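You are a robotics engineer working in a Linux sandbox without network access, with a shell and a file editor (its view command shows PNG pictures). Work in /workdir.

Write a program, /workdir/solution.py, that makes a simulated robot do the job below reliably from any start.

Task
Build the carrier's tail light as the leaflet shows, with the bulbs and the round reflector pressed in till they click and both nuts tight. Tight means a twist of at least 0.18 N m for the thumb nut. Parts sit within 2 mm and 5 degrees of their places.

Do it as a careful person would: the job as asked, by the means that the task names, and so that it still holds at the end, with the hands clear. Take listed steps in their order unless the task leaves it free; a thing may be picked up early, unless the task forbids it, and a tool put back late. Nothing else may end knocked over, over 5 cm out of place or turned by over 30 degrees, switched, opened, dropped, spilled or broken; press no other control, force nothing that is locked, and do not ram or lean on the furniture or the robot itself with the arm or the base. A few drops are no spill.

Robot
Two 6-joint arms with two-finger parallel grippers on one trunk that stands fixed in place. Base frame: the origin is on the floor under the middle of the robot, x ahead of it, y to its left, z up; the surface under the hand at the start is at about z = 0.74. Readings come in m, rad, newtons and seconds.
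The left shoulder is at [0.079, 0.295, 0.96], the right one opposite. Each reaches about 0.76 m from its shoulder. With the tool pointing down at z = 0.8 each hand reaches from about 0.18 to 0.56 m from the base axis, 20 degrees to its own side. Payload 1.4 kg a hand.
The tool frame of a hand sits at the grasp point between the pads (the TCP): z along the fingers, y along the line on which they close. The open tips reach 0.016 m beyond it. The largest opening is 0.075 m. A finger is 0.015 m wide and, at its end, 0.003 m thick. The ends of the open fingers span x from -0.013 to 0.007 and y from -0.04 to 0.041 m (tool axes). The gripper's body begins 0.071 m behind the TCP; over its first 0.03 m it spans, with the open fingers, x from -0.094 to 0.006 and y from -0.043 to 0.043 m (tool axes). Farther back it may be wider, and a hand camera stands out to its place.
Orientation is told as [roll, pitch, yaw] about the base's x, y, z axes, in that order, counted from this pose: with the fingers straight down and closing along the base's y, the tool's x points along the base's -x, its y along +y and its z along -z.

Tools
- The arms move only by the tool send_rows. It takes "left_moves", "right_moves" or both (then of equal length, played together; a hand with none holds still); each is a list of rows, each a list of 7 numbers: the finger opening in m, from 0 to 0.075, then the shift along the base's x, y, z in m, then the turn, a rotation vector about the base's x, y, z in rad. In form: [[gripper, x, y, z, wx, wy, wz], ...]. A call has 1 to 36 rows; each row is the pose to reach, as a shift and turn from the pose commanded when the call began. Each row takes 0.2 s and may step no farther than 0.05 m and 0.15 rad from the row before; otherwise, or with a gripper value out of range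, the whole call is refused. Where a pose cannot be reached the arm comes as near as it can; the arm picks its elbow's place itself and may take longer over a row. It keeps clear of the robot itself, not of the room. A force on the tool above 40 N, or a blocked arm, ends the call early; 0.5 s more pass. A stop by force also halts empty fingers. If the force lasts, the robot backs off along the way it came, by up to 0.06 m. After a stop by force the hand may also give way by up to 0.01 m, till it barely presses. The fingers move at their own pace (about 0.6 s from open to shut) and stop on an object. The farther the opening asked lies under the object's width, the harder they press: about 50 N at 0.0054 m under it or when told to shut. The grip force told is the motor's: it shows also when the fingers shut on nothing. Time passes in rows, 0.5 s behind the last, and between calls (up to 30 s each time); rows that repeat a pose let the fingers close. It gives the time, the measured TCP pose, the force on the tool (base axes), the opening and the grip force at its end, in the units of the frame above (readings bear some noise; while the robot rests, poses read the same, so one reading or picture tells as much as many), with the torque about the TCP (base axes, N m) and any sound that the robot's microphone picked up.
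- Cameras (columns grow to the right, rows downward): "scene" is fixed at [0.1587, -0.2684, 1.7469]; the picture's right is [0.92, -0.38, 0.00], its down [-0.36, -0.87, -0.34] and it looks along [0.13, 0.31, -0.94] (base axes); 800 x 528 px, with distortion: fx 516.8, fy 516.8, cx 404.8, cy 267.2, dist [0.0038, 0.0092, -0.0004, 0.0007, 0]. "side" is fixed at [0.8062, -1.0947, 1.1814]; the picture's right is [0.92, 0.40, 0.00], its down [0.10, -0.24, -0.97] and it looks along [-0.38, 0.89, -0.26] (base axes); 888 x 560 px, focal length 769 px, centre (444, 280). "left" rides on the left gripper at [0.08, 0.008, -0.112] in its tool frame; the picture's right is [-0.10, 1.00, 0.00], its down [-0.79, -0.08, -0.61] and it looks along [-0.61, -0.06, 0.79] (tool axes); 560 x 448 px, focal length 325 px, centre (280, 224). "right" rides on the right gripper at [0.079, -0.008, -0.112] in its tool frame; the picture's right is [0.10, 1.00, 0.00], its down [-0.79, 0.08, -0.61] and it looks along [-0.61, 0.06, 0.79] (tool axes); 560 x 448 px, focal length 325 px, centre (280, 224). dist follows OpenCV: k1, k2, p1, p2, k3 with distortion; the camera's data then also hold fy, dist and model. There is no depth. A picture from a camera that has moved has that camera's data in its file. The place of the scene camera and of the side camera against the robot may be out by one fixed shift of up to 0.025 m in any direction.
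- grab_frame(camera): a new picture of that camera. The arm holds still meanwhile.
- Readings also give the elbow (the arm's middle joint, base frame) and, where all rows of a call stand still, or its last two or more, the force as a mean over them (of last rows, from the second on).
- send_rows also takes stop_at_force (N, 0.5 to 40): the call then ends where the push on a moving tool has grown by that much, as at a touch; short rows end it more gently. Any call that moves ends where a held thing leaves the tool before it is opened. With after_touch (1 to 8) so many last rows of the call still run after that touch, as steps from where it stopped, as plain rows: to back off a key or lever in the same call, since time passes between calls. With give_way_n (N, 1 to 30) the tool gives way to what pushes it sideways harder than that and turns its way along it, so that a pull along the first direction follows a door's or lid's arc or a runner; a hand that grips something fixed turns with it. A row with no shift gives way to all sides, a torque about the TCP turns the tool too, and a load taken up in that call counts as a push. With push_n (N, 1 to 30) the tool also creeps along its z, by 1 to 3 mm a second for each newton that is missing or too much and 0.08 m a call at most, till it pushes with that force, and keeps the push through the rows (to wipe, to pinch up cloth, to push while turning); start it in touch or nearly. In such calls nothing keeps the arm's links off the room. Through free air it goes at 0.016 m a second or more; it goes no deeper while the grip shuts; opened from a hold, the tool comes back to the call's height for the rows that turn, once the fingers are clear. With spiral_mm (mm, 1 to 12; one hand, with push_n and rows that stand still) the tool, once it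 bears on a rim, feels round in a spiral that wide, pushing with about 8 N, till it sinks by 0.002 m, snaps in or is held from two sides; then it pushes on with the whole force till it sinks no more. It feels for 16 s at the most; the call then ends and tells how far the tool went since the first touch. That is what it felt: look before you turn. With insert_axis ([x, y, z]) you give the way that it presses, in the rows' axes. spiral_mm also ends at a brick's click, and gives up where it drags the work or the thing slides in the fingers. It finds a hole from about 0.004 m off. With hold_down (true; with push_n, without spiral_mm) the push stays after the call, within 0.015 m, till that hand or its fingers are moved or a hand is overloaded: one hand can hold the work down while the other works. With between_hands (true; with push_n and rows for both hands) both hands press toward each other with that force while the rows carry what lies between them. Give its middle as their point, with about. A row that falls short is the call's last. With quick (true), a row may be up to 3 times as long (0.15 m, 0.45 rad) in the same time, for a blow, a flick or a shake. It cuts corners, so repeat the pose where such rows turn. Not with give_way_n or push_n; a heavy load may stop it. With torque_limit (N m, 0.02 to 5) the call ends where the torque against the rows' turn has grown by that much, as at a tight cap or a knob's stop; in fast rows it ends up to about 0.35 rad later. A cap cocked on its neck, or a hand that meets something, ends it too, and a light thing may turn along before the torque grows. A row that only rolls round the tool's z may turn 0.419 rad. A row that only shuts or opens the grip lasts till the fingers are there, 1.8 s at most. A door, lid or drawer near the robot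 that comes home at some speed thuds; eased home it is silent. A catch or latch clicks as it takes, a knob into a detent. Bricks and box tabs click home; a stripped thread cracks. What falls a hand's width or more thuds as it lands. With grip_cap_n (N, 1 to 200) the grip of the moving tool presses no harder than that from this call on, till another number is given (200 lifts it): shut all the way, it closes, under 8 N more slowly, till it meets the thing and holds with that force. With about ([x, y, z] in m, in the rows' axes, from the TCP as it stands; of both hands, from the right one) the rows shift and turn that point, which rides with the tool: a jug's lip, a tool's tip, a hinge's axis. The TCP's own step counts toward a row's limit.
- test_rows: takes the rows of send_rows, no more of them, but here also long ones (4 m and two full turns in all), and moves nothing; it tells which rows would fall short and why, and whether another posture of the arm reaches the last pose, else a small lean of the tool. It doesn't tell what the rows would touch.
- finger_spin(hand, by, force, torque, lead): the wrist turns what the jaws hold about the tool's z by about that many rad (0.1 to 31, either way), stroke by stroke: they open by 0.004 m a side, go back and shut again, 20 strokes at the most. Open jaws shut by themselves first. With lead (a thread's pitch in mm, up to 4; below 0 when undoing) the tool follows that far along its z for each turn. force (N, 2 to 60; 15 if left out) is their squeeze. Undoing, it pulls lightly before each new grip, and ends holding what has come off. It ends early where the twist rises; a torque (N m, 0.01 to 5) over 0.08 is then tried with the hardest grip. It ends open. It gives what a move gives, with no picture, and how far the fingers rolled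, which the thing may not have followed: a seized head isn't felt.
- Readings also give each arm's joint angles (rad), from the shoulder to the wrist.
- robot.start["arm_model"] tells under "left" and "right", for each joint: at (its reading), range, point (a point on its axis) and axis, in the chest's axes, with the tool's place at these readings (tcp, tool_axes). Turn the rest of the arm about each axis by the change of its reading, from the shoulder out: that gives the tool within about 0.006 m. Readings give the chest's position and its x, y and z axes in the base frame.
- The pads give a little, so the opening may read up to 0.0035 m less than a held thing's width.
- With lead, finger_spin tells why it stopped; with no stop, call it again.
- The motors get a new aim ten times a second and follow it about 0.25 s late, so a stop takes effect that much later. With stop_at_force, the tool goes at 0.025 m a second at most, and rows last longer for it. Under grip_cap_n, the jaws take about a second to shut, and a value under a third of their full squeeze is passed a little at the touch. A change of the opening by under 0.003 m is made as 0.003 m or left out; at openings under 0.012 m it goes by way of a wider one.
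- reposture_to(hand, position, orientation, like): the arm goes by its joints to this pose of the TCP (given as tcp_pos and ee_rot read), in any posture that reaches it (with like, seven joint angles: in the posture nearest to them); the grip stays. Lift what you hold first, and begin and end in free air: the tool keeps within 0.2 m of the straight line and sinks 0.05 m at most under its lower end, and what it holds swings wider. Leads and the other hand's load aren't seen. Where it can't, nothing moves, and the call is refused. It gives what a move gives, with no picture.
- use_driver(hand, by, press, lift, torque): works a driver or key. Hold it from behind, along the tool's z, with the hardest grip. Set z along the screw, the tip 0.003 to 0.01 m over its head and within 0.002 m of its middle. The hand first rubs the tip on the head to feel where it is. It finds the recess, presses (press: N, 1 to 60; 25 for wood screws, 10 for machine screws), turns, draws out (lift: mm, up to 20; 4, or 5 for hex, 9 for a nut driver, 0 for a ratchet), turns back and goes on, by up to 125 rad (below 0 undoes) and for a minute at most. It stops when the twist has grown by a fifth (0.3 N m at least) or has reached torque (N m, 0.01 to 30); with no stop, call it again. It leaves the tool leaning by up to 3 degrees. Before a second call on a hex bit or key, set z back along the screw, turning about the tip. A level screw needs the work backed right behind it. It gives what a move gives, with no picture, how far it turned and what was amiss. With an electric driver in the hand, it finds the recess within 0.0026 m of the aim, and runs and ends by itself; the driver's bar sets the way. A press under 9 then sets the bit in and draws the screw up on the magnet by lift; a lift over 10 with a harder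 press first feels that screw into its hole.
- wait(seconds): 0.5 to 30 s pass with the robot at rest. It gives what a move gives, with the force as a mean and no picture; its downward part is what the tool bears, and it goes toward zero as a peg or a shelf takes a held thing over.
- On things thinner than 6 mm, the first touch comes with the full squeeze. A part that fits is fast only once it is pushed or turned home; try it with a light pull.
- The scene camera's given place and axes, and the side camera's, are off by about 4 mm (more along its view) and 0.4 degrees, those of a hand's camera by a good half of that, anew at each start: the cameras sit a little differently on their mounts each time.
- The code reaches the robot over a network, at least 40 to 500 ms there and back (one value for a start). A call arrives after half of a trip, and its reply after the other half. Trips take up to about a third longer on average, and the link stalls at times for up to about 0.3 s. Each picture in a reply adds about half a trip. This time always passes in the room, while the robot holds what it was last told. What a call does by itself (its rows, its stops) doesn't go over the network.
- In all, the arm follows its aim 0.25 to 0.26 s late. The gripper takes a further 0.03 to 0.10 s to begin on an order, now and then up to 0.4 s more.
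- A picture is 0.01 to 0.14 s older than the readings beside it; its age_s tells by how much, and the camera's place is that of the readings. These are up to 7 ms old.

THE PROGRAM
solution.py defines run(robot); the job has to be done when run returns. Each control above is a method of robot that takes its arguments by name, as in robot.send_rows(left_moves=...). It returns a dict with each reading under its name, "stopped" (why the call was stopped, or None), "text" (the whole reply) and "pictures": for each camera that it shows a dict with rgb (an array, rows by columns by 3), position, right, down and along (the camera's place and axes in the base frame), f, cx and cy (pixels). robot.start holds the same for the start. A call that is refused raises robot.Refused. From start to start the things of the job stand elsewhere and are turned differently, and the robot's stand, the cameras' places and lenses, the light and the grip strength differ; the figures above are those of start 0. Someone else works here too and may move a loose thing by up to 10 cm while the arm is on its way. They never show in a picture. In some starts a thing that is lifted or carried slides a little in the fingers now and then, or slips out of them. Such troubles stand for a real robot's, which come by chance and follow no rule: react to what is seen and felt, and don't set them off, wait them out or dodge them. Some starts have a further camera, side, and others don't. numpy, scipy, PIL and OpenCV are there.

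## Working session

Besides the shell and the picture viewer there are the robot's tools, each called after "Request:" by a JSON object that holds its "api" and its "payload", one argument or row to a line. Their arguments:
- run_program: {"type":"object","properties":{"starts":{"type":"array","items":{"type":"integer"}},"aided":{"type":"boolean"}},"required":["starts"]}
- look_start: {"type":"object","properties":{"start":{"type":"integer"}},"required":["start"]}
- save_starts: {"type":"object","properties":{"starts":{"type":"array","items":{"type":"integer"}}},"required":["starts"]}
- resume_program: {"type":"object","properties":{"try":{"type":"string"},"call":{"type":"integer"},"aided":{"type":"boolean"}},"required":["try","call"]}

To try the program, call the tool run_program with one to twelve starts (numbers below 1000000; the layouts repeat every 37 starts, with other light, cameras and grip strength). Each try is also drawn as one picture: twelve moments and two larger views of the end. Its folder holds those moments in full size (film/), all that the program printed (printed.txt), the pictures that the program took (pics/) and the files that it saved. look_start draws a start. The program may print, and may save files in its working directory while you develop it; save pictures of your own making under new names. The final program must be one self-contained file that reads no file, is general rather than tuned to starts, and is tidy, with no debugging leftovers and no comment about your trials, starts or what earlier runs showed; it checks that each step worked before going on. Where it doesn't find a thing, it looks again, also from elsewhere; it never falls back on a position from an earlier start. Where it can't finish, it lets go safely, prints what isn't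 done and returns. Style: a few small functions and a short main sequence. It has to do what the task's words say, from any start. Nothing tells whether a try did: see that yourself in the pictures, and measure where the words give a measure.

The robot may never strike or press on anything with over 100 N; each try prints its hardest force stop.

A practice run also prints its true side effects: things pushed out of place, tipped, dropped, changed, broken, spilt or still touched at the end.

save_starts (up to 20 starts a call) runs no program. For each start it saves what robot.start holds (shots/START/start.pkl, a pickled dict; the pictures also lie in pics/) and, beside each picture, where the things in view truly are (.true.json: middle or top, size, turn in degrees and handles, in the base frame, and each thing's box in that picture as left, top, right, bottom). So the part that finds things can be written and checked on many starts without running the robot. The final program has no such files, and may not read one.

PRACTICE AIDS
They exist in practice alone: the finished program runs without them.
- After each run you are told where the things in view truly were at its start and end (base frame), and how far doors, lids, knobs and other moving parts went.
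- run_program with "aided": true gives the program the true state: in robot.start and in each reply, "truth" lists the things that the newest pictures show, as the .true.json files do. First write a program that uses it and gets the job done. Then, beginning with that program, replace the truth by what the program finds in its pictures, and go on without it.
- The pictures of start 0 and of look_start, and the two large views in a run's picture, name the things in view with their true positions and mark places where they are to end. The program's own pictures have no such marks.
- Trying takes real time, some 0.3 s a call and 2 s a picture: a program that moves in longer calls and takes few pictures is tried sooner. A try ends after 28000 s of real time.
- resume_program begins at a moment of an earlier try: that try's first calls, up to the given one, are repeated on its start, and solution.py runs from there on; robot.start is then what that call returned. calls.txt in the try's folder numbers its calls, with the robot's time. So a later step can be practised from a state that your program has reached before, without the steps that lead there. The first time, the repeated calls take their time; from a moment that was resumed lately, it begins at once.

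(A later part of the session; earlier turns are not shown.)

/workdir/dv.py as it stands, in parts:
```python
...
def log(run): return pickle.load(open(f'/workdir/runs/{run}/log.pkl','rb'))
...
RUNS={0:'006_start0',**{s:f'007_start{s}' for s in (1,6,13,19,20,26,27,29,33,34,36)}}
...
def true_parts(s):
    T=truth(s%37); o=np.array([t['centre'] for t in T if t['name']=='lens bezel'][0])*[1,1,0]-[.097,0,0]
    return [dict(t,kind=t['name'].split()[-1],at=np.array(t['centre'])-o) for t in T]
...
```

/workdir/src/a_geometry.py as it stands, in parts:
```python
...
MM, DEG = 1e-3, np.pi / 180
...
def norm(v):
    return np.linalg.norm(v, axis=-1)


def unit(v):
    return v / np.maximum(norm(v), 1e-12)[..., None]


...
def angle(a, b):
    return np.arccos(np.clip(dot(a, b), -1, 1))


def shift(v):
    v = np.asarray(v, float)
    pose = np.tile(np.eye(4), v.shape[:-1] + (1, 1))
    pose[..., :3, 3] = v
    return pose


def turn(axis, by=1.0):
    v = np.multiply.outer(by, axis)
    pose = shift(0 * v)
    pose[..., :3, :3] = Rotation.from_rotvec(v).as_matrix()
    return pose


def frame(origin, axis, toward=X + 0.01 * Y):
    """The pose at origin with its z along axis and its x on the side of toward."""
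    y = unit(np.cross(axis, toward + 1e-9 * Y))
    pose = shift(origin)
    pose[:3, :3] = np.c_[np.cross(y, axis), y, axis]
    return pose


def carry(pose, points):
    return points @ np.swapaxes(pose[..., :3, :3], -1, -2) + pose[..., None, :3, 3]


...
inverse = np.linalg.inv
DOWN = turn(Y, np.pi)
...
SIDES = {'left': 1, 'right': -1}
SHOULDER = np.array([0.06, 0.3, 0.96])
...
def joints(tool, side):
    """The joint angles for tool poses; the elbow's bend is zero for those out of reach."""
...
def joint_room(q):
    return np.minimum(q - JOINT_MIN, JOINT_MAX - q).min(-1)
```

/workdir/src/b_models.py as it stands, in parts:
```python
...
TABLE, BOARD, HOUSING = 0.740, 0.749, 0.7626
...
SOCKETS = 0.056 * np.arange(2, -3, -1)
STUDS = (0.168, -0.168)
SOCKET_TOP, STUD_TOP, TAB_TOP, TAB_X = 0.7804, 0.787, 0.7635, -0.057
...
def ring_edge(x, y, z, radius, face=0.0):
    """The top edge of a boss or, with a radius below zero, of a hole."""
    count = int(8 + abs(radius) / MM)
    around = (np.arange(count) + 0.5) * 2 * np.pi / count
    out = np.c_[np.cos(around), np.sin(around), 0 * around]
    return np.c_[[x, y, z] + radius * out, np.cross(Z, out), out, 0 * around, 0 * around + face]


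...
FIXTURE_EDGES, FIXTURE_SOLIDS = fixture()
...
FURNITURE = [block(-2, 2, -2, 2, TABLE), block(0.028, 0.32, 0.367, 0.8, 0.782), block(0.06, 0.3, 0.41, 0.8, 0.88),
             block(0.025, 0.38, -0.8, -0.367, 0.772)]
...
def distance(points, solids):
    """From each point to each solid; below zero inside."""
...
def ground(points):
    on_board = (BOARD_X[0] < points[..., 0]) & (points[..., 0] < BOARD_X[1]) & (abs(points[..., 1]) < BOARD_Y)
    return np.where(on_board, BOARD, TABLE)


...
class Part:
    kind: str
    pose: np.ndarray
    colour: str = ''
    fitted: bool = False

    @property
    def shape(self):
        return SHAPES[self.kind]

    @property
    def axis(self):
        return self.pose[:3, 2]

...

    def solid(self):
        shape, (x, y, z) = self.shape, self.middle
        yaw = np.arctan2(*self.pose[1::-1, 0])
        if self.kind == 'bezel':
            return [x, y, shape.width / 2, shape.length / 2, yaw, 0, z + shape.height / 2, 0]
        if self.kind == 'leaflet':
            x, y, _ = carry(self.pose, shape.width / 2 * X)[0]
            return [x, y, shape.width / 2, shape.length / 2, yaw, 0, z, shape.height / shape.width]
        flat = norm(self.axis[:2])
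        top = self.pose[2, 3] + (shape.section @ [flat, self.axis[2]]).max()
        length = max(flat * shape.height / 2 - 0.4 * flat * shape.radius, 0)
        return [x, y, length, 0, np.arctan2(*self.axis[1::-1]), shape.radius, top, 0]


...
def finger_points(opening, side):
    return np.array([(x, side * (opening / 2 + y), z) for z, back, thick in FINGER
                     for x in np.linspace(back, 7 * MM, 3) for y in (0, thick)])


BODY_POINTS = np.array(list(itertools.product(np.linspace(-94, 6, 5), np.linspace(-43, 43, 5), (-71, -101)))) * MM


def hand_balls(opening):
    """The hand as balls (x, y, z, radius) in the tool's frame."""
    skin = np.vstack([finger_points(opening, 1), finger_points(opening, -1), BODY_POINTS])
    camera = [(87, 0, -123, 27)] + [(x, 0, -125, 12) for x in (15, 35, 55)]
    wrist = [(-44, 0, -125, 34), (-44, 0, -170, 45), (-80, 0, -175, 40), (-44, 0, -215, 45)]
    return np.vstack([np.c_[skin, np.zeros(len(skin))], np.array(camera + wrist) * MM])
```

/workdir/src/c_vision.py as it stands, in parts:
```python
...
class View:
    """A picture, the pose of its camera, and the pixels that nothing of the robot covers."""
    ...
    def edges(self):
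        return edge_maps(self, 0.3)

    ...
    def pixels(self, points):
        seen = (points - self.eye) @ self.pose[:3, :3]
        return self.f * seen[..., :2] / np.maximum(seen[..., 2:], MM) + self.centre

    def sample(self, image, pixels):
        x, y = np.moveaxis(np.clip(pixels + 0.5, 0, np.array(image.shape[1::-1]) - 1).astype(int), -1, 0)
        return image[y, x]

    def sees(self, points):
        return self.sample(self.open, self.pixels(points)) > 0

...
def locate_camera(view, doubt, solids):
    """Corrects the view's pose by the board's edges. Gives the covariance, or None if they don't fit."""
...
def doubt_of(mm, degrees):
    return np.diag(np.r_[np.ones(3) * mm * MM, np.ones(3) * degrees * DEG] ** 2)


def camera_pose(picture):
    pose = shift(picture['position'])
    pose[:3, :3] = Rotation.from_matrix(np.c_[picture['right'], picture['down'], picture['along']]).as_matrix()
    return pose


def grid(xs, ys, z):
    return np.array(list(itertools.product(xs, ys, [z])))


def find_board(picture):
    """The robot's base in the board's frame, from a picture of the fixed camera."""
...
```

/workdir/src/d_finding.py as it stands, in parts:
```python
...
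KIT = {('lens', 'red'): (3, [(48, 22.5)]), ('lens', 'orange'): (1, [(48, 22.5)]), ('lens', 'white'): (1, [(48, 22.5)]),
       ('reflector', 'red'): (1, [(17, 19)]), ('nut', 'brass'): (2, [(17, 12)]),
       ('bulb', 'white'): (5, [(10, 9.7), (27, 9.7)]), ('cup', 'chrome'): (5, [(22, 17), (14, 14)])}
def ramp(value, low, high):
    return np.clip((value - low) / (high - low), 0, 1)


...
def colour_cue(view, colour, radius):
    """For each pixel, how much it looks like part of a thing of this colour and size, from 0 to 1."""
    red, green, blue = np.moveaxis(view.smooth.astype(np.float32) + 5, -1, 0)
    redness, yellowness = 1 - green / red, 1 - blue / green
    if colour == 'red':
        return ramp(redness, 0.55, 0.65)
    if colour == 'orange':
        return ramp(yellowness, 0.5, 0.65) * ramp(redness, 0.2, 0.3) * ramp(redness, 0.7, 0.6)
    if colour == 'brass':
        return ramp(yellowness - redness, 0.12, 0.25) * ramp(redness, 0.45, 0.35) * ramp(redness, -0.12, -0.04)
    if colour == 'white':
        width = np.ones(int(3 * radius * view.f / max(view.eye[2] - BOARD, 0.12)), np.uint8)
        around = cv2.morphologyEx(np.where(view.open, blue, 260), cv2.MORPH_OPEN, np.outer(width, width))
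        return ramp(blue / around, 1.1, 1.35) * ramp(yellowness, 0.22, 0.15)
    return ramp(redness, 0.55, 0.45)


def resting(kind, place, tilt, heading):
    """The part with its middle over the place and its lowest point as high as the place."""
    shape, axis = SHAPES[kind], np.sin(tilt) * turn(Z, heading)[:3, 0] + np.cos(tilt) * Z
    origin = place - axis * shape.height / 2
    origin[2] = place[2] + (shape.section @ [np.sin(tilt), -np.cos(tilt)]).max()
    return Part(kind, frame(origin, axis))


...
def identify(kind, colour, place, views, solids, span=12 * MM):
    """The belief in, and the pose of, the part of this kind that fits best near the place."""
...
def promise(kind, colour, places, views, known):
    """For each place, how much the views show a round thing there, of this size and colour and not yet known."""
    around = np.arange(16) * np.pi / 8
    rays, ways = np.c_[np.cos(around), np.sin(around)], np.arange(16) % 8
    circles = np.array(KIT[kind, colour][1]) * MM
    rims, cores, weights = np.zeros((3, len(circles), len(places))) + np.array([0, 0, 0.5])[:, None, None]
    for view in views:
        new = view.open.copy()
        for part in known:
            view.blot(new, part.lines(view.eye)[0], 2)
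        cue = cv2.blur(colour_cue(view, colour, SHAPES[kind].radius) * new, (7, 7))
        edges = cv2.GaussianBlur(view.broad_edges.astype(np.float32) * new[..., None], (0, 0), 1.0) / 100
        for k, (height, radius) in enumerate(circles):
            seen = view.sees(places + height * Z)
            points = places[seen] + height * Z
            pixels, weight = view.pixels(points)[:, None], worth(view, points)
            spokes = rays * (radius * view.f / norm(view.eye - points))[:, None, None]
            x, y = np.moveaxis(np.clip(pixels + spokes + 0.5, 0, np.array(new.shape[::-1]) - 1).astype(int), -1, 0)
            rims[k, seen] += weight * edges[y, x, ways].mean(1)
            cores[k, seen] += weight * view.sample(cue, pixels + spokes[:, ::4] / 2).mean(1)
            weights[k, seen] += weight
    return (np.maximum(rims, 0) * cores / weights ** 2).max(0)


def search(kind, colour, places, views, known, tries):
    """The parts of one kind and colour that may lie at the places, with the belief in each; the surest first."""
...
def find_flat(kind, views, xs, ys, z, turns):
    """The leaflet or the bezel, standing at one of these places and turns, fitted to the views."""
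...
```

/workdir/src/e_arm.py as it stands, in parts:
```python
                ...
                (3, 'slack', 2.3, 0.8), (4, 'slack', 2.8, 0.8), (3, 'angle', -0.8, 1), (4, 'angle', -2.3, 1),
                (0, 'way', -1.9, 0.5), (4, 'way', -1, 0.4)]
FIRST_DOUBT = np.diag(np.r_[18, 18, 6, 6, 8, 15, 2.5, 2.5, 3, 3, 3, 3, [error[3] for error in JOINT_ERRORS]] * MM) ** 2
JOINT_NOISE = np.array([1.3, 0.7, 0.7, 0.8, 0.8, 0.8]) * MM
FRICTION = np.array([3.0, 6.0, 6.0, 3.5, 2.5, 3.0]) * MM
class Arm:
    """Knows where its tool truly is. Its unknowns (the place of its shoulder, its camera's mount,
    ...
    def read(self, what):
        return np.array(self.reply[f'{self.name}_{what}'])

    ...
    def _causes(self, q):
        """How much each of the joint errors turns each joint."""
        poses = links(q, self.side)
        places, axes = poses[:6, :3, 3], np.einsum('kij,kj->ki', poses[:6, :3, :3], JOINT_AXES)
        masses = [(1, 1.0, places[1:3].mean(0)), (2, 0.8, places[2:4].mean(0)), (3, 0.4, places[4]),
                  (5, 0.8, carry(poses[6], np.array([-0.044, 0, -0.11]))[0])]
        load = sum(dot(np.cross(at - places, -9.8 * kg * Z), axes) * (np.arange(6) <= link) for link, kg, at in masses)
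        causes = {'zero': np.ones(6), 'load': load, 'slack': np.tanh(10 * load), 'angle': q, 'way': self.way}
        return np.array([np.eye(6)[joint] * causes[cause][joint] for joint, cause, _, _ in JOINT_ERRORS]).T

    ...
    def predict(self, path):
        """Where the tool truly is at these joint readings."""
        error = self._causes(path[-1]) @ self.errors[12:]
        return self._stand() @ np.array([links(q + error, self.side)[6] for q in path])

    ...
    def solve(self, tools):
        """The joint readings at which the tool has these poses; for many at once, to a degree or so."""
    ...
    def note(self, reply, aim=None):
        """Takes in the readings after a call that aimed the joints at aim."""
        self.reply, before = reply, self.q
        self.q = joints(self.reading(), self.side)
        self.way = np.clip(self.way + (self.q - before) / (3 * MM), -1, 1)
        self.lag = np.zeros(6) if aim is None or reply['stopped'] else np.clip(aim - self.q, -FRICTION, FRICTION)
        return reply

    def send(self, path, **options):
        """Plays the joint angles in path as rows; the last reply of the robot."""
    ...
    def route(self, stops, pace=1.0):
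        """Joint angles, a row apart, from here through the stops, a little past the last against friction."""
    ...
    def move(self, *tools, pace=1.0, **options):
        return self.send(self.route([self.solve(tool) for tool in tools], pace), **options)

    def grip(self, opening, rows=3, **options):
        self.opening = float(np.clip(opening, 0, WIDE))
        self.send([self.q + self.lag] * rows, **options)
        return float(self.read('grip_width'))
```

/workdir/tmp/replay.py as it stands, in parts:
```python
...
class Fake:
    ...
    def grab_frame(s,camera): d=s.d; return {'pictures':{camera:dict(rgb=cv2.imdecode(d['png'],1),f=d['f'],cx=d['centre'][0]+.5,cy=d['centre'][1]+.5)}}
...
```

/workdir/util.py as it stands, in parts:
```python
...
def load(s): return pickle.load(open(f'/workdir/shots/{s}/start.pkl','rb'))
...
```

```bash
cd /workdir && ./py - <<'E'
s=open('src/e_arm.py').read()
s=s.replace("""                (0, 'way', -1.9, 0.5), (4, 'way', -1, 0.4)]
""","""                (0, 'way', -1.9, 0.5), (4, 'way', -1, 0.4), *((joint, 'here', 0, 1.2) for joint in range(6))]
""")
s=s.replace("JOINT_NOISE = np.array([1.3, 0.7, 0.7, 0.8, 0.8, 0.8]) * MM","JOINT_NOISE = np.array([0.9, 0.6, 0.6, 0.7, 0.7, 0.7]) * MM")
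s=s.replace("causes = {'zero': np.ones(6), 'load': load, 'slack': np.tanh(10 * load), 'angle': q, 'way': self.way}","causes = dict(zero=np.ones(6), here=np.ones(6), load=load, slack=np.tanh(10 * load), angle=q, way=self.way)")
s=s.replace("""        self.lag = np.zeros(6) if aim""","""        kept = np.r_[np.ones(len(self.errors) - 6), np.full(6, np.exp(-abs(self.q - before).max() / 0.3))]
        self.errors, self.doubt = kept * self.errors, np.outer(kept, kept) * self.doubt + (1 - kept ** 2) * FIRST_DOUBT
        self.lag = np.zeros(6) if aim""")
s=s.replace("""    def grip(self""","""    def miss(self, tool, point=0 * Z):
        \"\"\"How far a point of the hand is from where it is with the tool at that pose.\"\"\"
        return (carry(self.tool(), point) - carry(tool, point))[0]

    def settle(self, tool, point=0 * Z, within=0.7 * MM):
        \"\"\"Works off what friction and sag have left of the way to this pose.\"\"\"
        for _ in range(5):
            if norm(self.miss(tool, point)) < within or self.move(tool)['stopped']:
                break

    def grip(self""")
open('src/e_arm.py','w').write(s)

s=open('src/b_models.py').read()
s=s.replace("""    def solid(self):""","""    def balls(self):
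        \"\"\"Points on its skin, as balls of no size.\"\"\"
        if self.kind == 'bezel':
            points = self.shape.edges[::6, :3] * [1, 1, 0]
        else:
            rims = self.shape.section[cv2.convexHull(self.shape.section.astype(np.float32), returnPoints=False)[:, 0]]
            points = np.vstack([ring_edge(0, 0, z, r)[::3, :3] for r, z in rims if r])
        return np.c_[carry(self.pose, points), np.zeros(len(points))]

    def solid(self):""").replace("    fitted: bool = False\n","    seated: bool = False\n")
old=s[s.index("def hand_balls"):]
new='''def hand_balls(opening):
    """The hand as balls (x, y, z, radius) in the tool's frame."""
    skin = np.vstack([finger_points(opening, 1), finger_points(opening, -1), BODY_POINTS])
    camera = [(87, 0, -123, 27)] + [(x, 0, -125, 12) for x in (15, 35, 55)]
    wrist = [(-44, 0, -125, 34), (-44, 0, -170, 45), (-80, 0, -175, 40), (-44, 0, -215, 45)]
    return np.vstack([np.c_[skin, np.zeros(len(skin))], np.array(camera + wrist) * MM])
'''
s=s.replace(old,new).replace("np.linspace(-94, 6, 5), np.linspace(-43, 43, 5), (-71, -101)","np.linspace(-94, 6, 4), np.linspace(-43, 43, 4), (-71, -101)")
open('src/b_models.py','w').write(s)

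s=open('src/d_finding.py').read()
s=s.replace("""            seen = view.sees(places + height * Z)
""","""            seen = view.sample(new, view.pixels(places + height * Z)) > 0
""").replace("ramp(blue / around, 1.1, 1.35)","ramp(blue / around, 1.07, 1.27)")
open('src/d_finding.py','w').write(s)
E
cat > src/f_bench.py <<'E'
from e_arm import *


# ------------------------------------------------------------------ the bench: what stands where, and moving about it

class Trouble(Exception):
    """A step did not go as meant."""


SURE = {'lens': 0.45, 'reflector': 0.45, 'nut': 0.27, 'bulb': 0.36, 'cup': 0.25}


class Bench:
    def __init__(self, robot):
        self.robot = robot
        self.arms = [Arm(robot, name) for name in SIDES]
        self.arm = self.held = None
        self.parts, self.room = [], list(FURNITURE)

    def start(self):
        """Clears the fixed camera's view and finds the board and the leaflet in it."""
        for arm in self.arms:
            arm.send(arm.route([self.home(arm)]))
        scene = self.robot.grab_frame(camera='scene')['pictures']['scene']
        base = find_board(scene)
        for arm in self.arms:
            arm.base = base
        view = View(scene, base @ camera_pose(scene))
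        locate_camera(view, doubt_of(5, 0.5), FIXTURE_SOLIDS)
        leaflet = find_flat('leaflet', [view], np.arange(0.12, 0.34, 0.004), np.arange(-0.16, 0.16, 0.004), 0.746,
                            np.arange(-24, 25, 1.5))
        self.room += [leaflet.solid(), [*base[:2, 3], 0.165, 0.42, np.arctan2(*base[1::-1, 0]), 0, 0.875, 0]]
        self.parts = [Part('bezel', shift([0.097, 0, 0.759]))]

    def home(self, arm):
        return joints(shift([0.26, 0.47 * arm.side, 0.99]) @ turn(Z, 0.5 * arm.side) @ DOWN, arm.side)

    def solids(self, without=None):
        return np.array([*FIXTURE_SOLIDS, *(part.solid() for part in self.parts if part is not without)])

    def clearance(self, tools, balls, without=None):
        """For each tool pose, the least distance (up to 4 cm) from the balls that ride with it to anything else."""
        points = carry(tools, balls[:, :3])
        gaps = np.full(points.shape[:-1], 0.04, np.float32)
        for solid in np.array([*self.room, *self.solids(without)])[:, None]:
            near = points[..., 2] - balls[:, 3] < solid[0, 6] + solid[0, 2] * solid[0, 7] + 0.04
            gaps[near] = np.minimum(gaps[near], distance(points[near], solid)[:, 0] - (near * balls[:, 3])[near])
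        return gaps.min(-1)

    def balls(self, arm):
        return np.vstack([hand_balls(max(arm.opening, arm.read('grip_width')))] + [part.balls() for part in [self.held] if part])

    def use(self, arm):
        """Makes this the arm at work, once the other is out of its way."""
        if self.arm not in (arm, None):
            self.travel(self.arm.predict([self.home(self.arm)])[0])
        self.arm = arm

    def travel(self, goal):
        """Takes the tool to goal through free air, over whatever is in the way."""
        arm, balls = self.arm, self.balls(self.arm)
        here, options = arm.tool(), []
        need = min(22 * MM, self.clearance(np.array([here, goal]), balls).min() - MM)

        def raised(tool, height):
            inward = unit((carry(arm.base, SHOULDER * [1, arm.side, 1])[0] - tool[:3, 3]) * [1, 1, 0])
            rise = max(height - tool[2, 3], 0)
            tools = shift(rise * (Z + np.outer([0, 0.3, 0.6, 1, 1.5], inward))) @ tool
            usable = (joint_room(arm.solve(tools)) > 0) & (self.clearance(tools, balls) >= need)
            return [tools[usable.argmax()]] if rise and usable.any() else []

        for height in (0, 0.84, 0.87, 0.91, 0.96, 1.02):
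            stops = [arm.solve(tool) for tool in (*raised(here, height), *raised(goal, height), goal)]
            path = np.vstack([np.linspace(a, b, 14) for a, b in zip([arm.q, *stops], stops)])
            options.append((self.clearance(arm.predict(path), balls).min(), stops))
            if options[-1][0] >= need:
                break
        if arm.send(arm.route(max(options, key=lambda option: option[0])[1]))['stopped']:
            raise Trouble(f'the {arm.name} arm met something on its way')

    def look(self):
        return self.arm.look(self.solids(), self.held)

    def look_at(self, point, away, arms=None, unlike=()):
        """A view of the point from about that far, as steep as an arm can get it, and not from where
        the views in unlike were taken."""
        leans = itertools.product(np.arange(-180, 180, 15), (-30, -15, 0, 15, 30, 45), (-20, 0, 20))
        attitudes = np.array([turn(Z, a * DEG) @ turn(Y, -b * DEG) @ turn(X, c * DEG) @ DOWN for a, b, c in leans])
        options = []
        for arm, extra in itertools.product(arms or self.arms, (0, 0.04)):
            aim = carry(arm.camera(), (away + extra) * Z - 0.75 * (away + extra - 0.2) * Y)[0]
            tools = shift(point) @ attitudes @ shift(-aim)
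            q, sight = arm.solve(tools), unit((tools @ arm.camera())[:, :3, 3] - point)
            cost = angle(sight, Z) + 0.2 * abs(q - arm.q).max(1) + 0.1 * abs(q[:, 5]) + 0.25 * (arm is not self.arm)
            for view in unlike:
                cost += 3 * np.maximum(0.55 - angle(sight, unit(view.eye - point)), 0)
            usable = np.flatnonzero((joint_room(q) > 0.06) & (q[:, 2] > 0.4))
            usable = usable[self.clearance(tools[usable], self.balls(arm)) > 20 * MM]
            options += [(cost[k] + 8 * extra, arm, tools[k]) for k in usable]
        if not options:
            return None
        _, arm, tool = min(options, key=lambda option: option[0])
        self.use(arm)
        self.travel(tool)
        return self.look()

    def survey(self, aside=0.0):
        """Views of the whole bench, each place in two or more."""
        views = []
        for arm in self.arms:
            places = [(-0.06, 0.1), (-0.18, 0.1), (-0.18, 0.31), (-0.06, 0.33), (0.06, 0.31), (0.18, 0.29),
                      (0.18, 0.1), (0.06, 0.1), (-0.06, 0.1)]
            views += [self.look_at(np.array([x + aside, (y - aside) * arm.side, BOARD]), 0.33, [arm]) for x, y in places][1:]
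        return [view for view in views if view and view.located]

    def places(self):
        """Where on the board and the table round it a loose part may lie."""
        places = grid(np.arange(-0.25, 0.32, 0.003), np.arange(-0.44, 0.44, 0.003), 0)
        places[:, 2] = ground(places)
        for solid in np.array([*self.room, *self.solids()])[:, None]:
            places = places[distance(places + 0.012 * Z, solid)[:, 0] > MM]
        return places

    def examine(self, part):
        """The part as two close views show it, which is None if it isn't there; and those views."""
        views = []
        for _ in range(2):
            views += filter(None, [self.look_at(part.middle, 0.2, views and [self.arm], views)])
        score, seen = identify(part.kind, part.colour, part.middle, views, self.solids(part))
        return seen if score > SURE[part.kind] else None, views

    def take_stock(self, views, places):
        """Adds to the known parts those missing ones that the views show, after a closer look where in doubt."""
        for (kind, colour), (count, _) in KIT.items():
            def missing():
                return count - sum((part.kind, part.colour) == (kind, colour) for part in self.parts)
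            if not missing():
                continue
            for score, part in search(kind, colour, places, views, self.parts, 3 * missing() + 4):
                if missing() and score < SURE[kind] + 0.1:
                    part = self.examine(part)[0]
                if missing() and part and distance(part.middle, self.solids()[len(FIXTURE_SOLIDS):]).min() > 4 * MM:
                    self.parts.append(part)
E
cat > src/g_planning.py <<'E'
from f_bench import *


# ------------------------------------------------------------------ choosing how to hold a part, and with which arm

# Where the fingers take each kind: the height along its axis and its width there.
WAISTS = {'cup': (18.5, 36.2), 'bulb': (24, 18.6), 'lens': (38, 45.4), 'nut': (13.5, 24.4), 'reflector': (12.5, 40),
          'bezel': (4.5, 58)}
# The tilts (degrees) at which a part may be set down to be taken anew; from under 30 it falls upright.
SET_DOWN = {'cup': (0, 15, 72), 'bulb': (90,), 'lens': (0, 93), 'nut': (0, 14, 90), 'reflector': (0, 25)}
HOVER, GAP = 30 * MM, 6 * MM
LEANS, DEPTHS = (np.ravel(values) for values in np.meshgrid(np.arange(-180, 180, 7.5) * DEG, np.array([12, 9.5, 7]) * MM))


def width_of(part):
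    return WAISTS[part.kind][1] * MM


def holds(kind):
    """The poses of the part in the hand, for each lean of the hand against its axis and each depth of grip."""
    return shift(np.outer(DEPTHS, Z) - MM * X) @ DOWN @ turn(Y, LEANS) @ shift(-WAISTS[kind][0] * MM * Z)


def stances(part, hold):
    """The poses of the tool all round the part, with the part so in the hand."""
    spins = np.arange(0, 360, 180 if part.kind == 'bezel' else 10) * DEG
    pose = part.pose if part.kind == 'bezel' else frame(part.pose[:3, 3], part.axis, Z + 0.1 * X)
    return pose @ turn(Z, spins) @ inverse(hold)[..., None, :, :]


def efforts(bench, part, hold, without, gap=GAP):
    """How awkward each stance at the part is for each arm; infinite where it can't be had."""
    tools = stances(part, hold)
    costs = []
    for arm in bench.arms:
        q, above = arm.solve(tools), arm.solve(shift(HOVER * Z) @ tools)
        room, bend = np.minimum(joint_room(q), joint_room(above)), np.minimum(q[..., 2], above[..., 2])
        cost = 0.5 * ramp(room, 0.15, 0.02) + ramp(bend, 0.7, 0.2) ** 2 + 0.05 * abs(q[..., 5]) + 0.2 * q[..., 4] ** 2
        costs.append(np.where((room > 0.02) & (bend > 0.22) & (tools[..., 2, 2] < -0.45), cost, np.inf))
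    gaps, usable = np.zeros(tools.shape[:-2]), np.isfinite(costs).any(0)
    balls = hand_balls(width_of(part) + 2 * gap)
    balls[:, 3] += 0.06 * norm(balls[:, :3] - 10 * MM * Z)
    gaps[usable] = bench.clearance(tools[usable], balls, without)
    return np.array(costs) + np.where(gaps > 0.5 * MM, 1.5 * ramp(gaps, 7 * MM, 0) ** 2, np.inf)


@dataclass
class Plan:
    cost: float
    arm: Arm
    hold: np.ndarray
    tool: np.ndarray
    goal: Part


def best_plan(bench, part, picking, goal, placing):
    """The cheapest way to take the part to the goal with one grip, given the efforts at both ends."""
    total = picking.min(2) + placing.min(2) + 40 * (DEPTHS - DEPTHS.min())
    total += goal.seated * LEANS ** 2 * (12 if part.kind == 'nut' else 2.5)
    side, k = np.unravel_index(total.argmin(), total.shape)
    hold = holds(part.kind)[k]
    return Plan(total[side, k], bench.arms[side], hold, stances(part, hold)[picking[side, k].argmin()], goal)


def free_spots(bench, part, count=6):
    """Roomy, level places on the board, well apart."""
    places = grid(np.arange(-0.16, 0.115, 0.01), np.arange(-0.3, 0.301, 0.01), BOARD)
    room, spots = distance(places + 0.5 * MM * Z, np.array([*bench.room[1:], *bench.solids(part)[1:]])).min(1), []
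    merit = np.where(room > max(part.shape.radius, 0.018) + 6 * MM, np.minimum(room, 0.06) - 0.03 * norm(places[:, :2]), 0)
    while len(spots) < count and merit.max() > 0:
        spots.append(places[merit.argmax()])
        merit[norm(places - spots[-1]) < 0.09] = 0
    return spots


def plan(bench, part, seat):
    """How to take the part to its seat or, if that is awkward, to a place from where it goes better."""
    hold = holds(part.kind)
    picking, seating = efforts(bench, part, hold, part), efforts(bench, seat, hold, part, 4 * MM)
    plans = [best_plan(bench, part, picking, seat, seating)]
    for spot in free_spots(bench, part) if plans[0].cost > 2.5 else []:
        for tilt in np.array(SET_DOWN.get(part.kind, ())) * DEG:
            for heading in np.arange(0, 360, 45 if tilt else 360) * DEG:
                stop = resting(part.kind, spot, tilt, heading)
                placing = efforts(bench, stop, hold, part)
                if not tilt or tilt > 30 * DEG or part.kind == 'reflector':
                    onward = min(best_plan(bench, stop, placing, seat, seating).cost, 8 + tilt)
                plans.append(best_plan(bench, part, picking, stop, placing))
                plans[-1].cost += 1 + onward + 2 * tilt * (tilt < 30 * DEG)
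    return min(plans, key=lambda option: option.cost)
E
cat > tmp/r1.py <<'E'
from dv import *
class Fake:
    def __init__(s,n): s.start=load(n%37)
def fake_bench(s):
    L=log(RUNS[s]); b=Bench(Fake(s)); P=[Part(*p) for p in pickle.load(open(f'tmp/parts{s}.pkl','rb'))]; base=L['base']
    for a in b.arms:
        a.base=base; e=[v['errors'] for v in L['views'] if v['arm']==a.name][-1]; a.errors[:len(e)]=e
    b.room+=[P[1].solid(),[*base[:2, 3], 0.165, 0.42, np.arctan2(*base[1::-1, 0]), 0, 0.875, 0]]; T=true_parts(s)
    b.parts=[p for p in P if p.kind in('bezel','nut','reflector') or p.kind!='leaflet' and min(norm(t['at']-p.middle) for t in T if t['kind']==p.kind)<.005]
    return b
def lean(h): return np.arctan2(h[0,2],-h[2,2])/DEG
SEATS=[('cup',0,y,.7675) for y in SOCKETS]+[('bulb',0,y,.775) for y in SOCKETS]+[('lens',0,y,.7626) for y in SOCKETS]+[('bezel',0,0,.7655)]+[('nut',0,y,.783) for y in STUDS]+[('reflector',TAB_X,0,.7555)]
if sys.argv[0].endswith('r1.py'):
  for s in map(int,sys.argv[1:]):
    b=fake_bench(s); o=''; t=time.time()
    for kind,*at in SEATS:
        seat=Part(kind,shift(at),seated=True); c=[p for p in b.parts if p.kind==kind and not p.seated]
        if not c: continue
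        p=min(c,key=lambda p:norm(p.middle-seat.middle)); o+=' '+kind[:2]+'%d:'%(angle(p.axis,Z)/DEG)
        for k in range(4):
            pl=plan(b,p,seat); o+='%s%d(%.1f)'%(pl.arm.name[0],lean(pl.hold),pl.cost)
            if not np.isfinite(pl.cost): b.parts.remove(p); break
            p.pose=pl.goal.pose
            if pl.goal.seated: p.seated=True; p.pose=shift(-.011*Z*(kind=='bulb'))@p.pose; break
            if p.axis[2]>.9 and kind!='reflector': p.pose=resting(kind,p.middle*[1,1,0]+BOARD*Z,0,0).pose
    print(s,'%.0fs'%(time.time()-t),o)
E
./py tmp/r1.py 0 1 6 13 19 20 > tmp/o1 2>&1 & ./py tmp/r1.py 26 27 29 33 34 36 > tmp/o2 2>&1; wait; cat tmp/o1 tmp/o2
```

```text
Still running in the background as job /tmp/bash_jobs.1000/456ecb362de6 (pid 3335).
```

```bash
cd /workdir; cat /tmp/bash_jobs.1000/456ecb362de6/rc /tmp/bash_jobs.1000/456ecb362de6/stdout /tmp/bash_jobs.1000/456ecb362de6/stderr 2>&1; echo ---; cat tmp/o1 tmp/o2; ps aux | grep r1.py | head -3; ls src
```

```text
0
0 105s  cu0:l0(0.0) cu0:l0(0.0) cu22:l-22(0.4) cu0:l0(0.0) bu0:r7(0.7) bu0:r0(0.5) bu88:r105(12.1)r97(11.6)r97(11.6)r97(11.6) bu90:r97(11.6)r97(11.6)r97(11.6)r97(11.6) bu90:l97(6.1)l-52(3.7) le0:l0(0.0) le0:l7(0.1) le0:r0(0.1) le13:r0(0.0) le12:l0(0.4) be0:l180(inf) nu0:r0(1.4)l0(0.2) nu0:r0(0.2) re0:r7(0.4)
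1 110s  cu0:l0(0.0) cu0:l0(0.0) cu0:l0(0.0) cu0:l-7(0.0) cu27:l0(0.2) bu0:r7(0.7) bu89:l180(inf) bu88:r97(11.5)r90(11.3)r90(11.3)r90(11.3) bu90:r90(11.3)r90(11.3)r90(11.3)r90(11.3) bu90:r90(11.3)r90(11.3)r90(11.3)r90(11.3) le0:l0(0.0) le0:l0(0.0) le0:l0(0.0) le0:r7(0.1) le0:l0(0.3) be0:l180(inf) nu0:r0(1.4)l0(0.2) nu0:r-7(0.5) re0:r15(0.7)
6 122s  cu0:l0(0.1) cu0:l0(0.1) cu0:l15(0.4) cu0:l-29(0.8) cu0:l-45(2.2) bu88:r90(11.4)r90(11.3)r90(11.3)r90(11.3) bu87:l90(11.3)l90(11.3)l90(11.3)l90(11.3) bu90:r90(11.3)r90(11.3)r90(11.3)r90(11.3) bu90:r90(11.3)r90(11.3)r90(11.3)r90(11.3) bu90:r90(11.3)r90(11.3)r90(11.3)r90(11.3) le0:l0(0.1) le0:l0(0.1) le0:l-22(0.4) le0:r15(0.4) le0:l-37(1.2) be0:l180(inf) nu0:r-37(1.9)l0(0.2) nu0:l180(inf) re24:r15(1.0)
13 109s  cu0:l0(0.0) cu0:l0(0.0) cu0:l0(0.2) cu73:l-37(1.2) cu0:l-45(1.9) bu88:r90(11.4)r90(11.3)r90(11.3)r90(11.3) bu86:r45(4.3) bu87:l45(4.2) bu89:r-105(12.0)r-105(12.3)r-105(12.3)r-105(12.3) bu90:r-105(12.3)r-105(12.3)r-105(12.3)r-105(12.3) le0:l0(0.0) le0:l0(0.0) le0:l-7(0.1) le0:r7(0.1) le0:l-22(0.4) be0:l180(inf) nu61:r-89(10.4)l52(3.0)l0(0.2) nu0:r0(0.3) re0:r0(0.3)
19 125s  cu0:l-7(0.1) cu0:l0(0.2) cu71:l30(1.2) bu90:r90(11.5)r90(11.3)r90(11.3)r90(11.3) bu90:r90(11.3)r90(11.3)r90(11.3)r90(11.3) bu90:r90(11.3)r90(11.3)r90(11.3)r90(11.3) bu90:r90(5.8)r-52(3.8) bu90:r82(6.3)r-52(3.8) le0:l-7(0.1) le0:l0(0.1) le0:r0(0.1) le0:r0(0.1) le0:r-22(0.5) be0:l180(inf) nu0:r-14(1.5)l0(0.2) nu88:r-112(11.3)r-59(2.6)r0(0.2) re18:r-22(1.1)
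20 131s  cu0:l0(0.0) cu0:l0(0.0) cu0:l0(0.0) cu0:l0(0.0) cu0:l-29(0.8) bu87:l180(inf) bu91:l180(inf) bu88:r-89(11.5)r-89(11.3)r-89(11.3)r-89(11.3) bu90:r-89(11.3)r-89(11.3)r-89(11.3)r-89(11.3) bu90:r-89(11.3)r-89(11.3)r-89(11.3)r-89(11.3) le0:l0(0.0) le0:l0(0.0) le0:l0(0.0) le0:l0(0.1) le0:l0(0.2) be0:l180(inf) nu0:r-7(1.4)l0(0.2) nu0:l180(inf) re0:r0(0.4)
26 106s  cu0:l0(0.1) cu0:l-29(0.8) cu0:l-29(0.8) cu21:l-22(0.4) bu0:l180(inf) bu92:r90(11.3)r90(11.3)r90(11.3)r90(11.3) bu90:r90(11.3)r90(11.3)r90(11.3)r90(11.3) bu90:r90(11.3)r90(11.3)r90(11.3)r90(11.3) bu90:r90(7.4)r-59(5.1) le0:l-7(0.1) le0:l0(0.1) le0:l7(0.2) le0:l-22(0.4) le12:l-29(0.8) be0:l180(inf) nu0:r-29(1.8)l0(0.2) nu0:r15(1.6) re17:r15(0.7)
27 121s  cu0:l0(0.0) cu0:l0(0.0) cu0:l0(0.0) cu20:l-22(0.4) cu20:l15(0.4) bu0:r0(0.5) bu89:r82(12.2)r90(11.4)r90(11.3)r90(11.3) bu90:r90(11.3)r90(11.3)r90(11.3)r90(11.3) bu90:r90(11.3)r90(11.3)r90(11.3)r90(11.3) bu90:r90(11.3)r90(11.3)r90(11.3)r90(11.3) le0:l0(0.0) le0:l0(0.0) le0:r0(0.0) le15:r0(0.1) le0:r-22(0.4) be0:l180(inf) nu0:r15(1.5) nu0:r-7(1.5) re0:l7(0.4)
29 103s  cu0:l0(0.0) cu0:l-14(0.3) cu14:l0(0.3) cu0:l180(inf) bu79:l180(inf) bu88:l180(inf) bu89:r90(11.6)r90(11.3)r90(11.3)r90(11.3) bu90:r90(6.5)r-59(4.4) bu88:r90(6.6)r-59(4.6) le0:l0(0.0) le0:l0(0.1) le0:l0(0.1) le0:r0(0.1) le0:l-29(0.8) be0:l180(inf) nu0:r0(1.5)l0(0.2) nu0:r-29(1.8)r0(0.2) re24:r7(0.6)
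33 93s  cu0:l0(0.0) cu0:l-7(0.1) cu0:l-14(0.2) cu0:l-29(0.8) cu21:l-29(0.9) bu0:r15(1.3) bu89:l45(2.9) bu0:r0(0.5) bu89:r90(11.5)r90(11.3)r90(11.3)r90(11.3) bu90:r90(11.3)r90(11.3)r90(11.3)r90(11.3) le0:l0(0.0) le0:l0(0.1) le0:r0(0.1) le0:r15(0.4) le0:l-37(1.1) be0:l180(inf) nu0:r-14(1.5)l0(0.2) nu179:l180(inf) re24:r15(1.0)
34 155s  cu0:l0(0.0) cu0:l-7(0.1) cu0:l-22(0.6) cu25:l-22(0.5) cu75:l-37(1.3) bu89:r97(12.2)r90(11.3)r90(11.3)r90(11.3) bu90:r90(11.3)r90(11.3)r90(11.3)r90(11.3) bu90:r90(11.3)r90(11.3)r90(11.3)r90(11.3) bu90:r90(11.3)r90(11.3)r90(11.3)r90(11.3) bu90:r90(11.3)r90(11.3)r90(11.3)r90(11.3) le0:l0(0.0) le0:l0(0.1) le0:r0(0.1) le0:r0(0.0) le0:r-29(0.9) be0:l180(inf) nu0:r-37(2.2)l0(0.2) nu1:r-22(2.5)r0(0.2) re0:r15(0.8)
36 139s  cu0:l0(0.0) cu0:l0(0.0) cu0:l0(0.0) cu20:l-29(0.8) cu0:l7(0.2) bu88:l180(inf) bu89:r-112(12.8)l-89(11.3)l-89(11.3)l-89(11.3) bu90:l180(inf) bu89:r90(11.4)r90(11.3)r90(11.3)r90(11.3) bu90:r90(11.3)r90(11.3)r90(11.3)r90(11.3) le0:l0(0.0) le0:l0(0.0) le0:l0(0.0) le0:r0(0.0) le0:r0(0.1) be0:l180(inf) nu0:r-7(1.5)l0(0.2) nu89:r-105(11.2)l52(3.2)r0(0.3) re24:r22(0.8)
---
0 105s  cu0:l0(0.0) cu0:l0(0.0) cu22:l-22(0.4) cu0:l0(0.0) bu0:r7(0.7) bu0:r0(0.5) bu88:r105(12.1)r97(11.6)r97(11.6)r97(11.6) bu90:r97(11.6)r97(11.6)r97(11.6)r97(11.6) bu90:l97(6.1)l-52(3.7) le0:l0(0.0) le0:l7(0.1) le0:r0(0.1) le13:r0(0.0) le12:l0(0.4) be0:l180(inf) nu0:r0(1.4)l0(0.2) nu0:r0(0.2) re0:r7(0.4)
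1 110s  cu0:l0(0.0) cu0:l0(0.0) cu0:l0(0.0) cu0:l-7(0.0) cu27:l0(0.2) bu0:r7(0.7) bu89:l180(inf) bu88:r97(11.5)r90(11.3)r90(11.3)r90(11.3) bu90:r90(11.3)r90(11.3)r90(11.3)r90(11.3) bu90:r90(11.3)r90(11.3)r90(11.3)r90(11.3) le0:l0(0.0) le0:l0(0.0) le0:l0(0.0) le0:r7(0.1) le0:l0(0.3) be0:l180(inf) nu0:r0(1.4)l0(0.2) nu0:r-7(0.5) re0:r15(0.7)
6 122s  cu0:l0(0.1) cu0:l0(0.1) cu0:l15(0.4) cu0:l-29(0.8) cu0:l-45(2.2) bu88:r90(11.4)r90(11.3)r90(11.3)r90(11.3) bu87:l90(11.3)l90(11.3)l90(11.3)l90(11.3) bu90:r90(11.3)r90(11.3)r90(11.3)r90(11.3) bu90:r90(11.3)r90(11.3)r90(11.3)r90(11.3) bu90:r90(11.3)r90(11.3)r90(11.3)r90(11.3) le0:l0(0.1) le0:l0(0.1) le0:l-22(0.4) le0:r15(0.4) le0:l-37(1.2) be0:l180(inf) nu0:r-37(1.9)l0(0.2) nu0:l180(inf) re24:r15(1.0)
13 109s  cu0:l0(0.0) cu0:l0(0.0) cu0:l0(0.2) cu73:l-37(1.2) cu0:l-45(1.9) bu88:r90(11.4)r90(11.3)r90(11.3)r90(11.3) bu86:r45(4.3) bu87:l45(4.2) bu89:r-105(12.0)r-105(12.3)r-105(12.3)r-105(12.3) bu90:r-105(12.3)r-105(12.3)r-105(12.3)r-105(12.3) le0:l0(0.0) le0:l0(0.0) le0:l-7(0.1) le0:r7(0.1) le0:l-22(0.4) be0:l180(inf) nu61:r-89(10.4)l52(3.0)l0(0.2) nu0:r0(0.3) re0:r0(0.3)
19 125s  cu0:l-7(0.1) cu0:l0(0.2) cu71:l30(1.2) bu90:r90(11.5)r90(11.3)r90(11.3)r90(11.3) bu90:r90(11.3)r90(11.3)r90(11.3)r90(11.3) bu90:r90(11.3)r90(11.3)r90(11.3)r90(11.3) bu90:r90(5.8)r-52(3.8) bu90:r82(6.3)r-52(3.8) le0:l-7(0.1) le0:l0(0.1) le0:r0(0.1) le0:r0(0.1) le0:r-22(0.5) be0:l180(inf) nu0:r-14(1.5)l0(0.2) nu88:r-112(11.3)r-59(2.6)r0(0.2) re18:r-22(1.1)
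20 131s  cu0:l0(0.0) cu0:l0(0.0) cu0:l0(0.0) cu0:l0(0.0) cu0:l-29(0.8) bu87:l180(inf) bu91:l180(inf) bu88:r-89(11.5)r-89(11.3)r-89(11.3)r-89(11.3) bu90:r-89(11.3)r-89(11.3)r-89(11.3)r-89(11.3) bu90:r-89(11.3)r-89(11.3)r-89(11.3)r-89(11.3) le0:l0(0.0) le0:l0(0.0) le0:l0(0.0) le0:l0(0.1) le0:l0(0.2) be0:l180(inf) nu0:r-7(1.4)l0(0.2) nu0:l180(inf) re0:r0(0.4)
26 106s  cu0:l0(0.1) cu0:l-29(0.8) cu0:l-29(0.8) cu21:l-22(0.4) bu0:l180(inf) bu92:r90(11.3)r90(11.3)r90(11.3)r90(11.3) bu90:r90(11.3)r90(11.3)r90(11.3)r90(11.3) bu90:r90(11.3)r90(11.3)r90(11.3)r90(11.3) bu90:r90(7.4)r-59(5.1) le0:l-7(0.1) le0:l0(0.1) le0:l7(0.2) le0:l-22(0.4) le12:l-29(0.8) be0:l180(inf) nu0:r-29(1.8)l0(0.2) nu0:r15(1.6) re17:r15(0.7)
27 121s  cu0:l0(0.0) cu0:l0(0.0) cu0:l0(0.0) cu20:l-22(0.4) cu20:l15(0.4) bu0:r0(0.5) bu89:r82(12.2)r90(11.4)r90(11.3)r90(11.3) bu90:r90(11.3)r90(11.3)r90(11.3)r90(11.3) bu90:r90(11.3)r90(11.3)r90(11.3)r90(11.3) bu90:r90(11.3)r90(11.3)r90(11.3)r90(11.3) le0:l0(0.0) le0:l0(0.0) le0:r0(0.0) le15:r0(0.1) le0:r-22(0.4) be0:l180(inf) nu0:r15(1.5) nu0:r-7(1.5) re0:l7(0.4)
29 103s  cu0:l0(0.0) cu0:l-14(0.3) cu14:l0(0.3) cu0:l180(inf) bu79:l180(inf) bu88:l180(inf) bu89:r90(11.6)r90(11.3)r90(11.3)r90(11.3) bu90:r90(6.5)r-59(4.4) bu88:r90(6.6)r-59(4.6) le0:l0(0.0) le0:l0(0.1) le0:l0(0.1) le0:r0(0.1) le0:l-29(0.8) be0:l180(inf) nu0:r0(1.5)l0(0.2) nu0:r-29(1.8)r0(0.2) re24:r7(0.6)
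33 93s  cu0:l0(0.0) cu0:l-7(0.1) cu0:l-14(0.2) cu0:l-29(0.8) cu21:l-29(0.9) bu0:r15(1.3) bu89:l45(2.9) bu0:r0(0.5) bu89:r90(11.5)r90(11.3)r90(11.3)r90(11.3) bu90:r90(11.3)r90(11.3)r90(11.3)r90(11.3) le0:l0(0.0) le0:l0(0.1) le0:r0(0.1) le0:r15(0.4) le0:l-37(1.1) be0:l180(inf) nu0:r-14(1.5)l0(0.2) nu179:l180(inf) re24:r15(1.0)
34 155s  cu0:l0(0.0) cu0:l-7(0.1) cu0:l-22(0.6) cu25:l-22(0.5) cu75:l-37(1.3) bu89:r97(12.2)r90(11.3)r90(11.3)r90(11.3) bu90:r90(11.3)r90(11.3)r90(11.3)r90(11.3) bu90:r90(11.3)r90(11.3)r90(11.3)r90(11.3) bu90:r90(11.3)r90(11.3)r90(11.3)r90(11.3) bu90:r90(11.3)r90(11.3)r90(11.3)r90(11.3) le0:l0(0.0) le0:l0(0.1) le0:r0(0.1) le0:r0(0.0) le0:r-29(0.9) be0:l180(inf) nu0:r-37(2.2)l0(0.2) nu1:r-22(2.5)r0(0.2) re0:r15(0.8)
36 139s  cu0:l0(0.0) cu0:l0(0.0) cu0:l0(0.0) cu20:l-29(0.8) cu0:l7(0.2) bu88:l180(inf) bu89:r-112(12.8)l-89(11.3)l-89(11.3)l-89(11.3) bu90:l180(inf) bu89:r90(11.4)r90(11.3)r90(11.3)r90(11.3) bu90:r90(11.3)r90(11.3)r90(11.3)r90(11.3) le0:l0(0.0) le0:l0(0.0) le0:l0(0.0) le0:r0(0.0) le0:r0(0.1) be0:l180(inf) nu0:r-7(1.5)l0(0.2) nu89:r-105(11.2)l52(3.2)r0(0.3) re24:r22(0.8)
agent     3365  0.0  0.0   4320  2652 ?        S    03:19   0:00 grep r1.py
a_geometry.py
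b_models.py
c_vision.py
d_finding.py
e_arm.py
f_bench.py
g_planning.py
```

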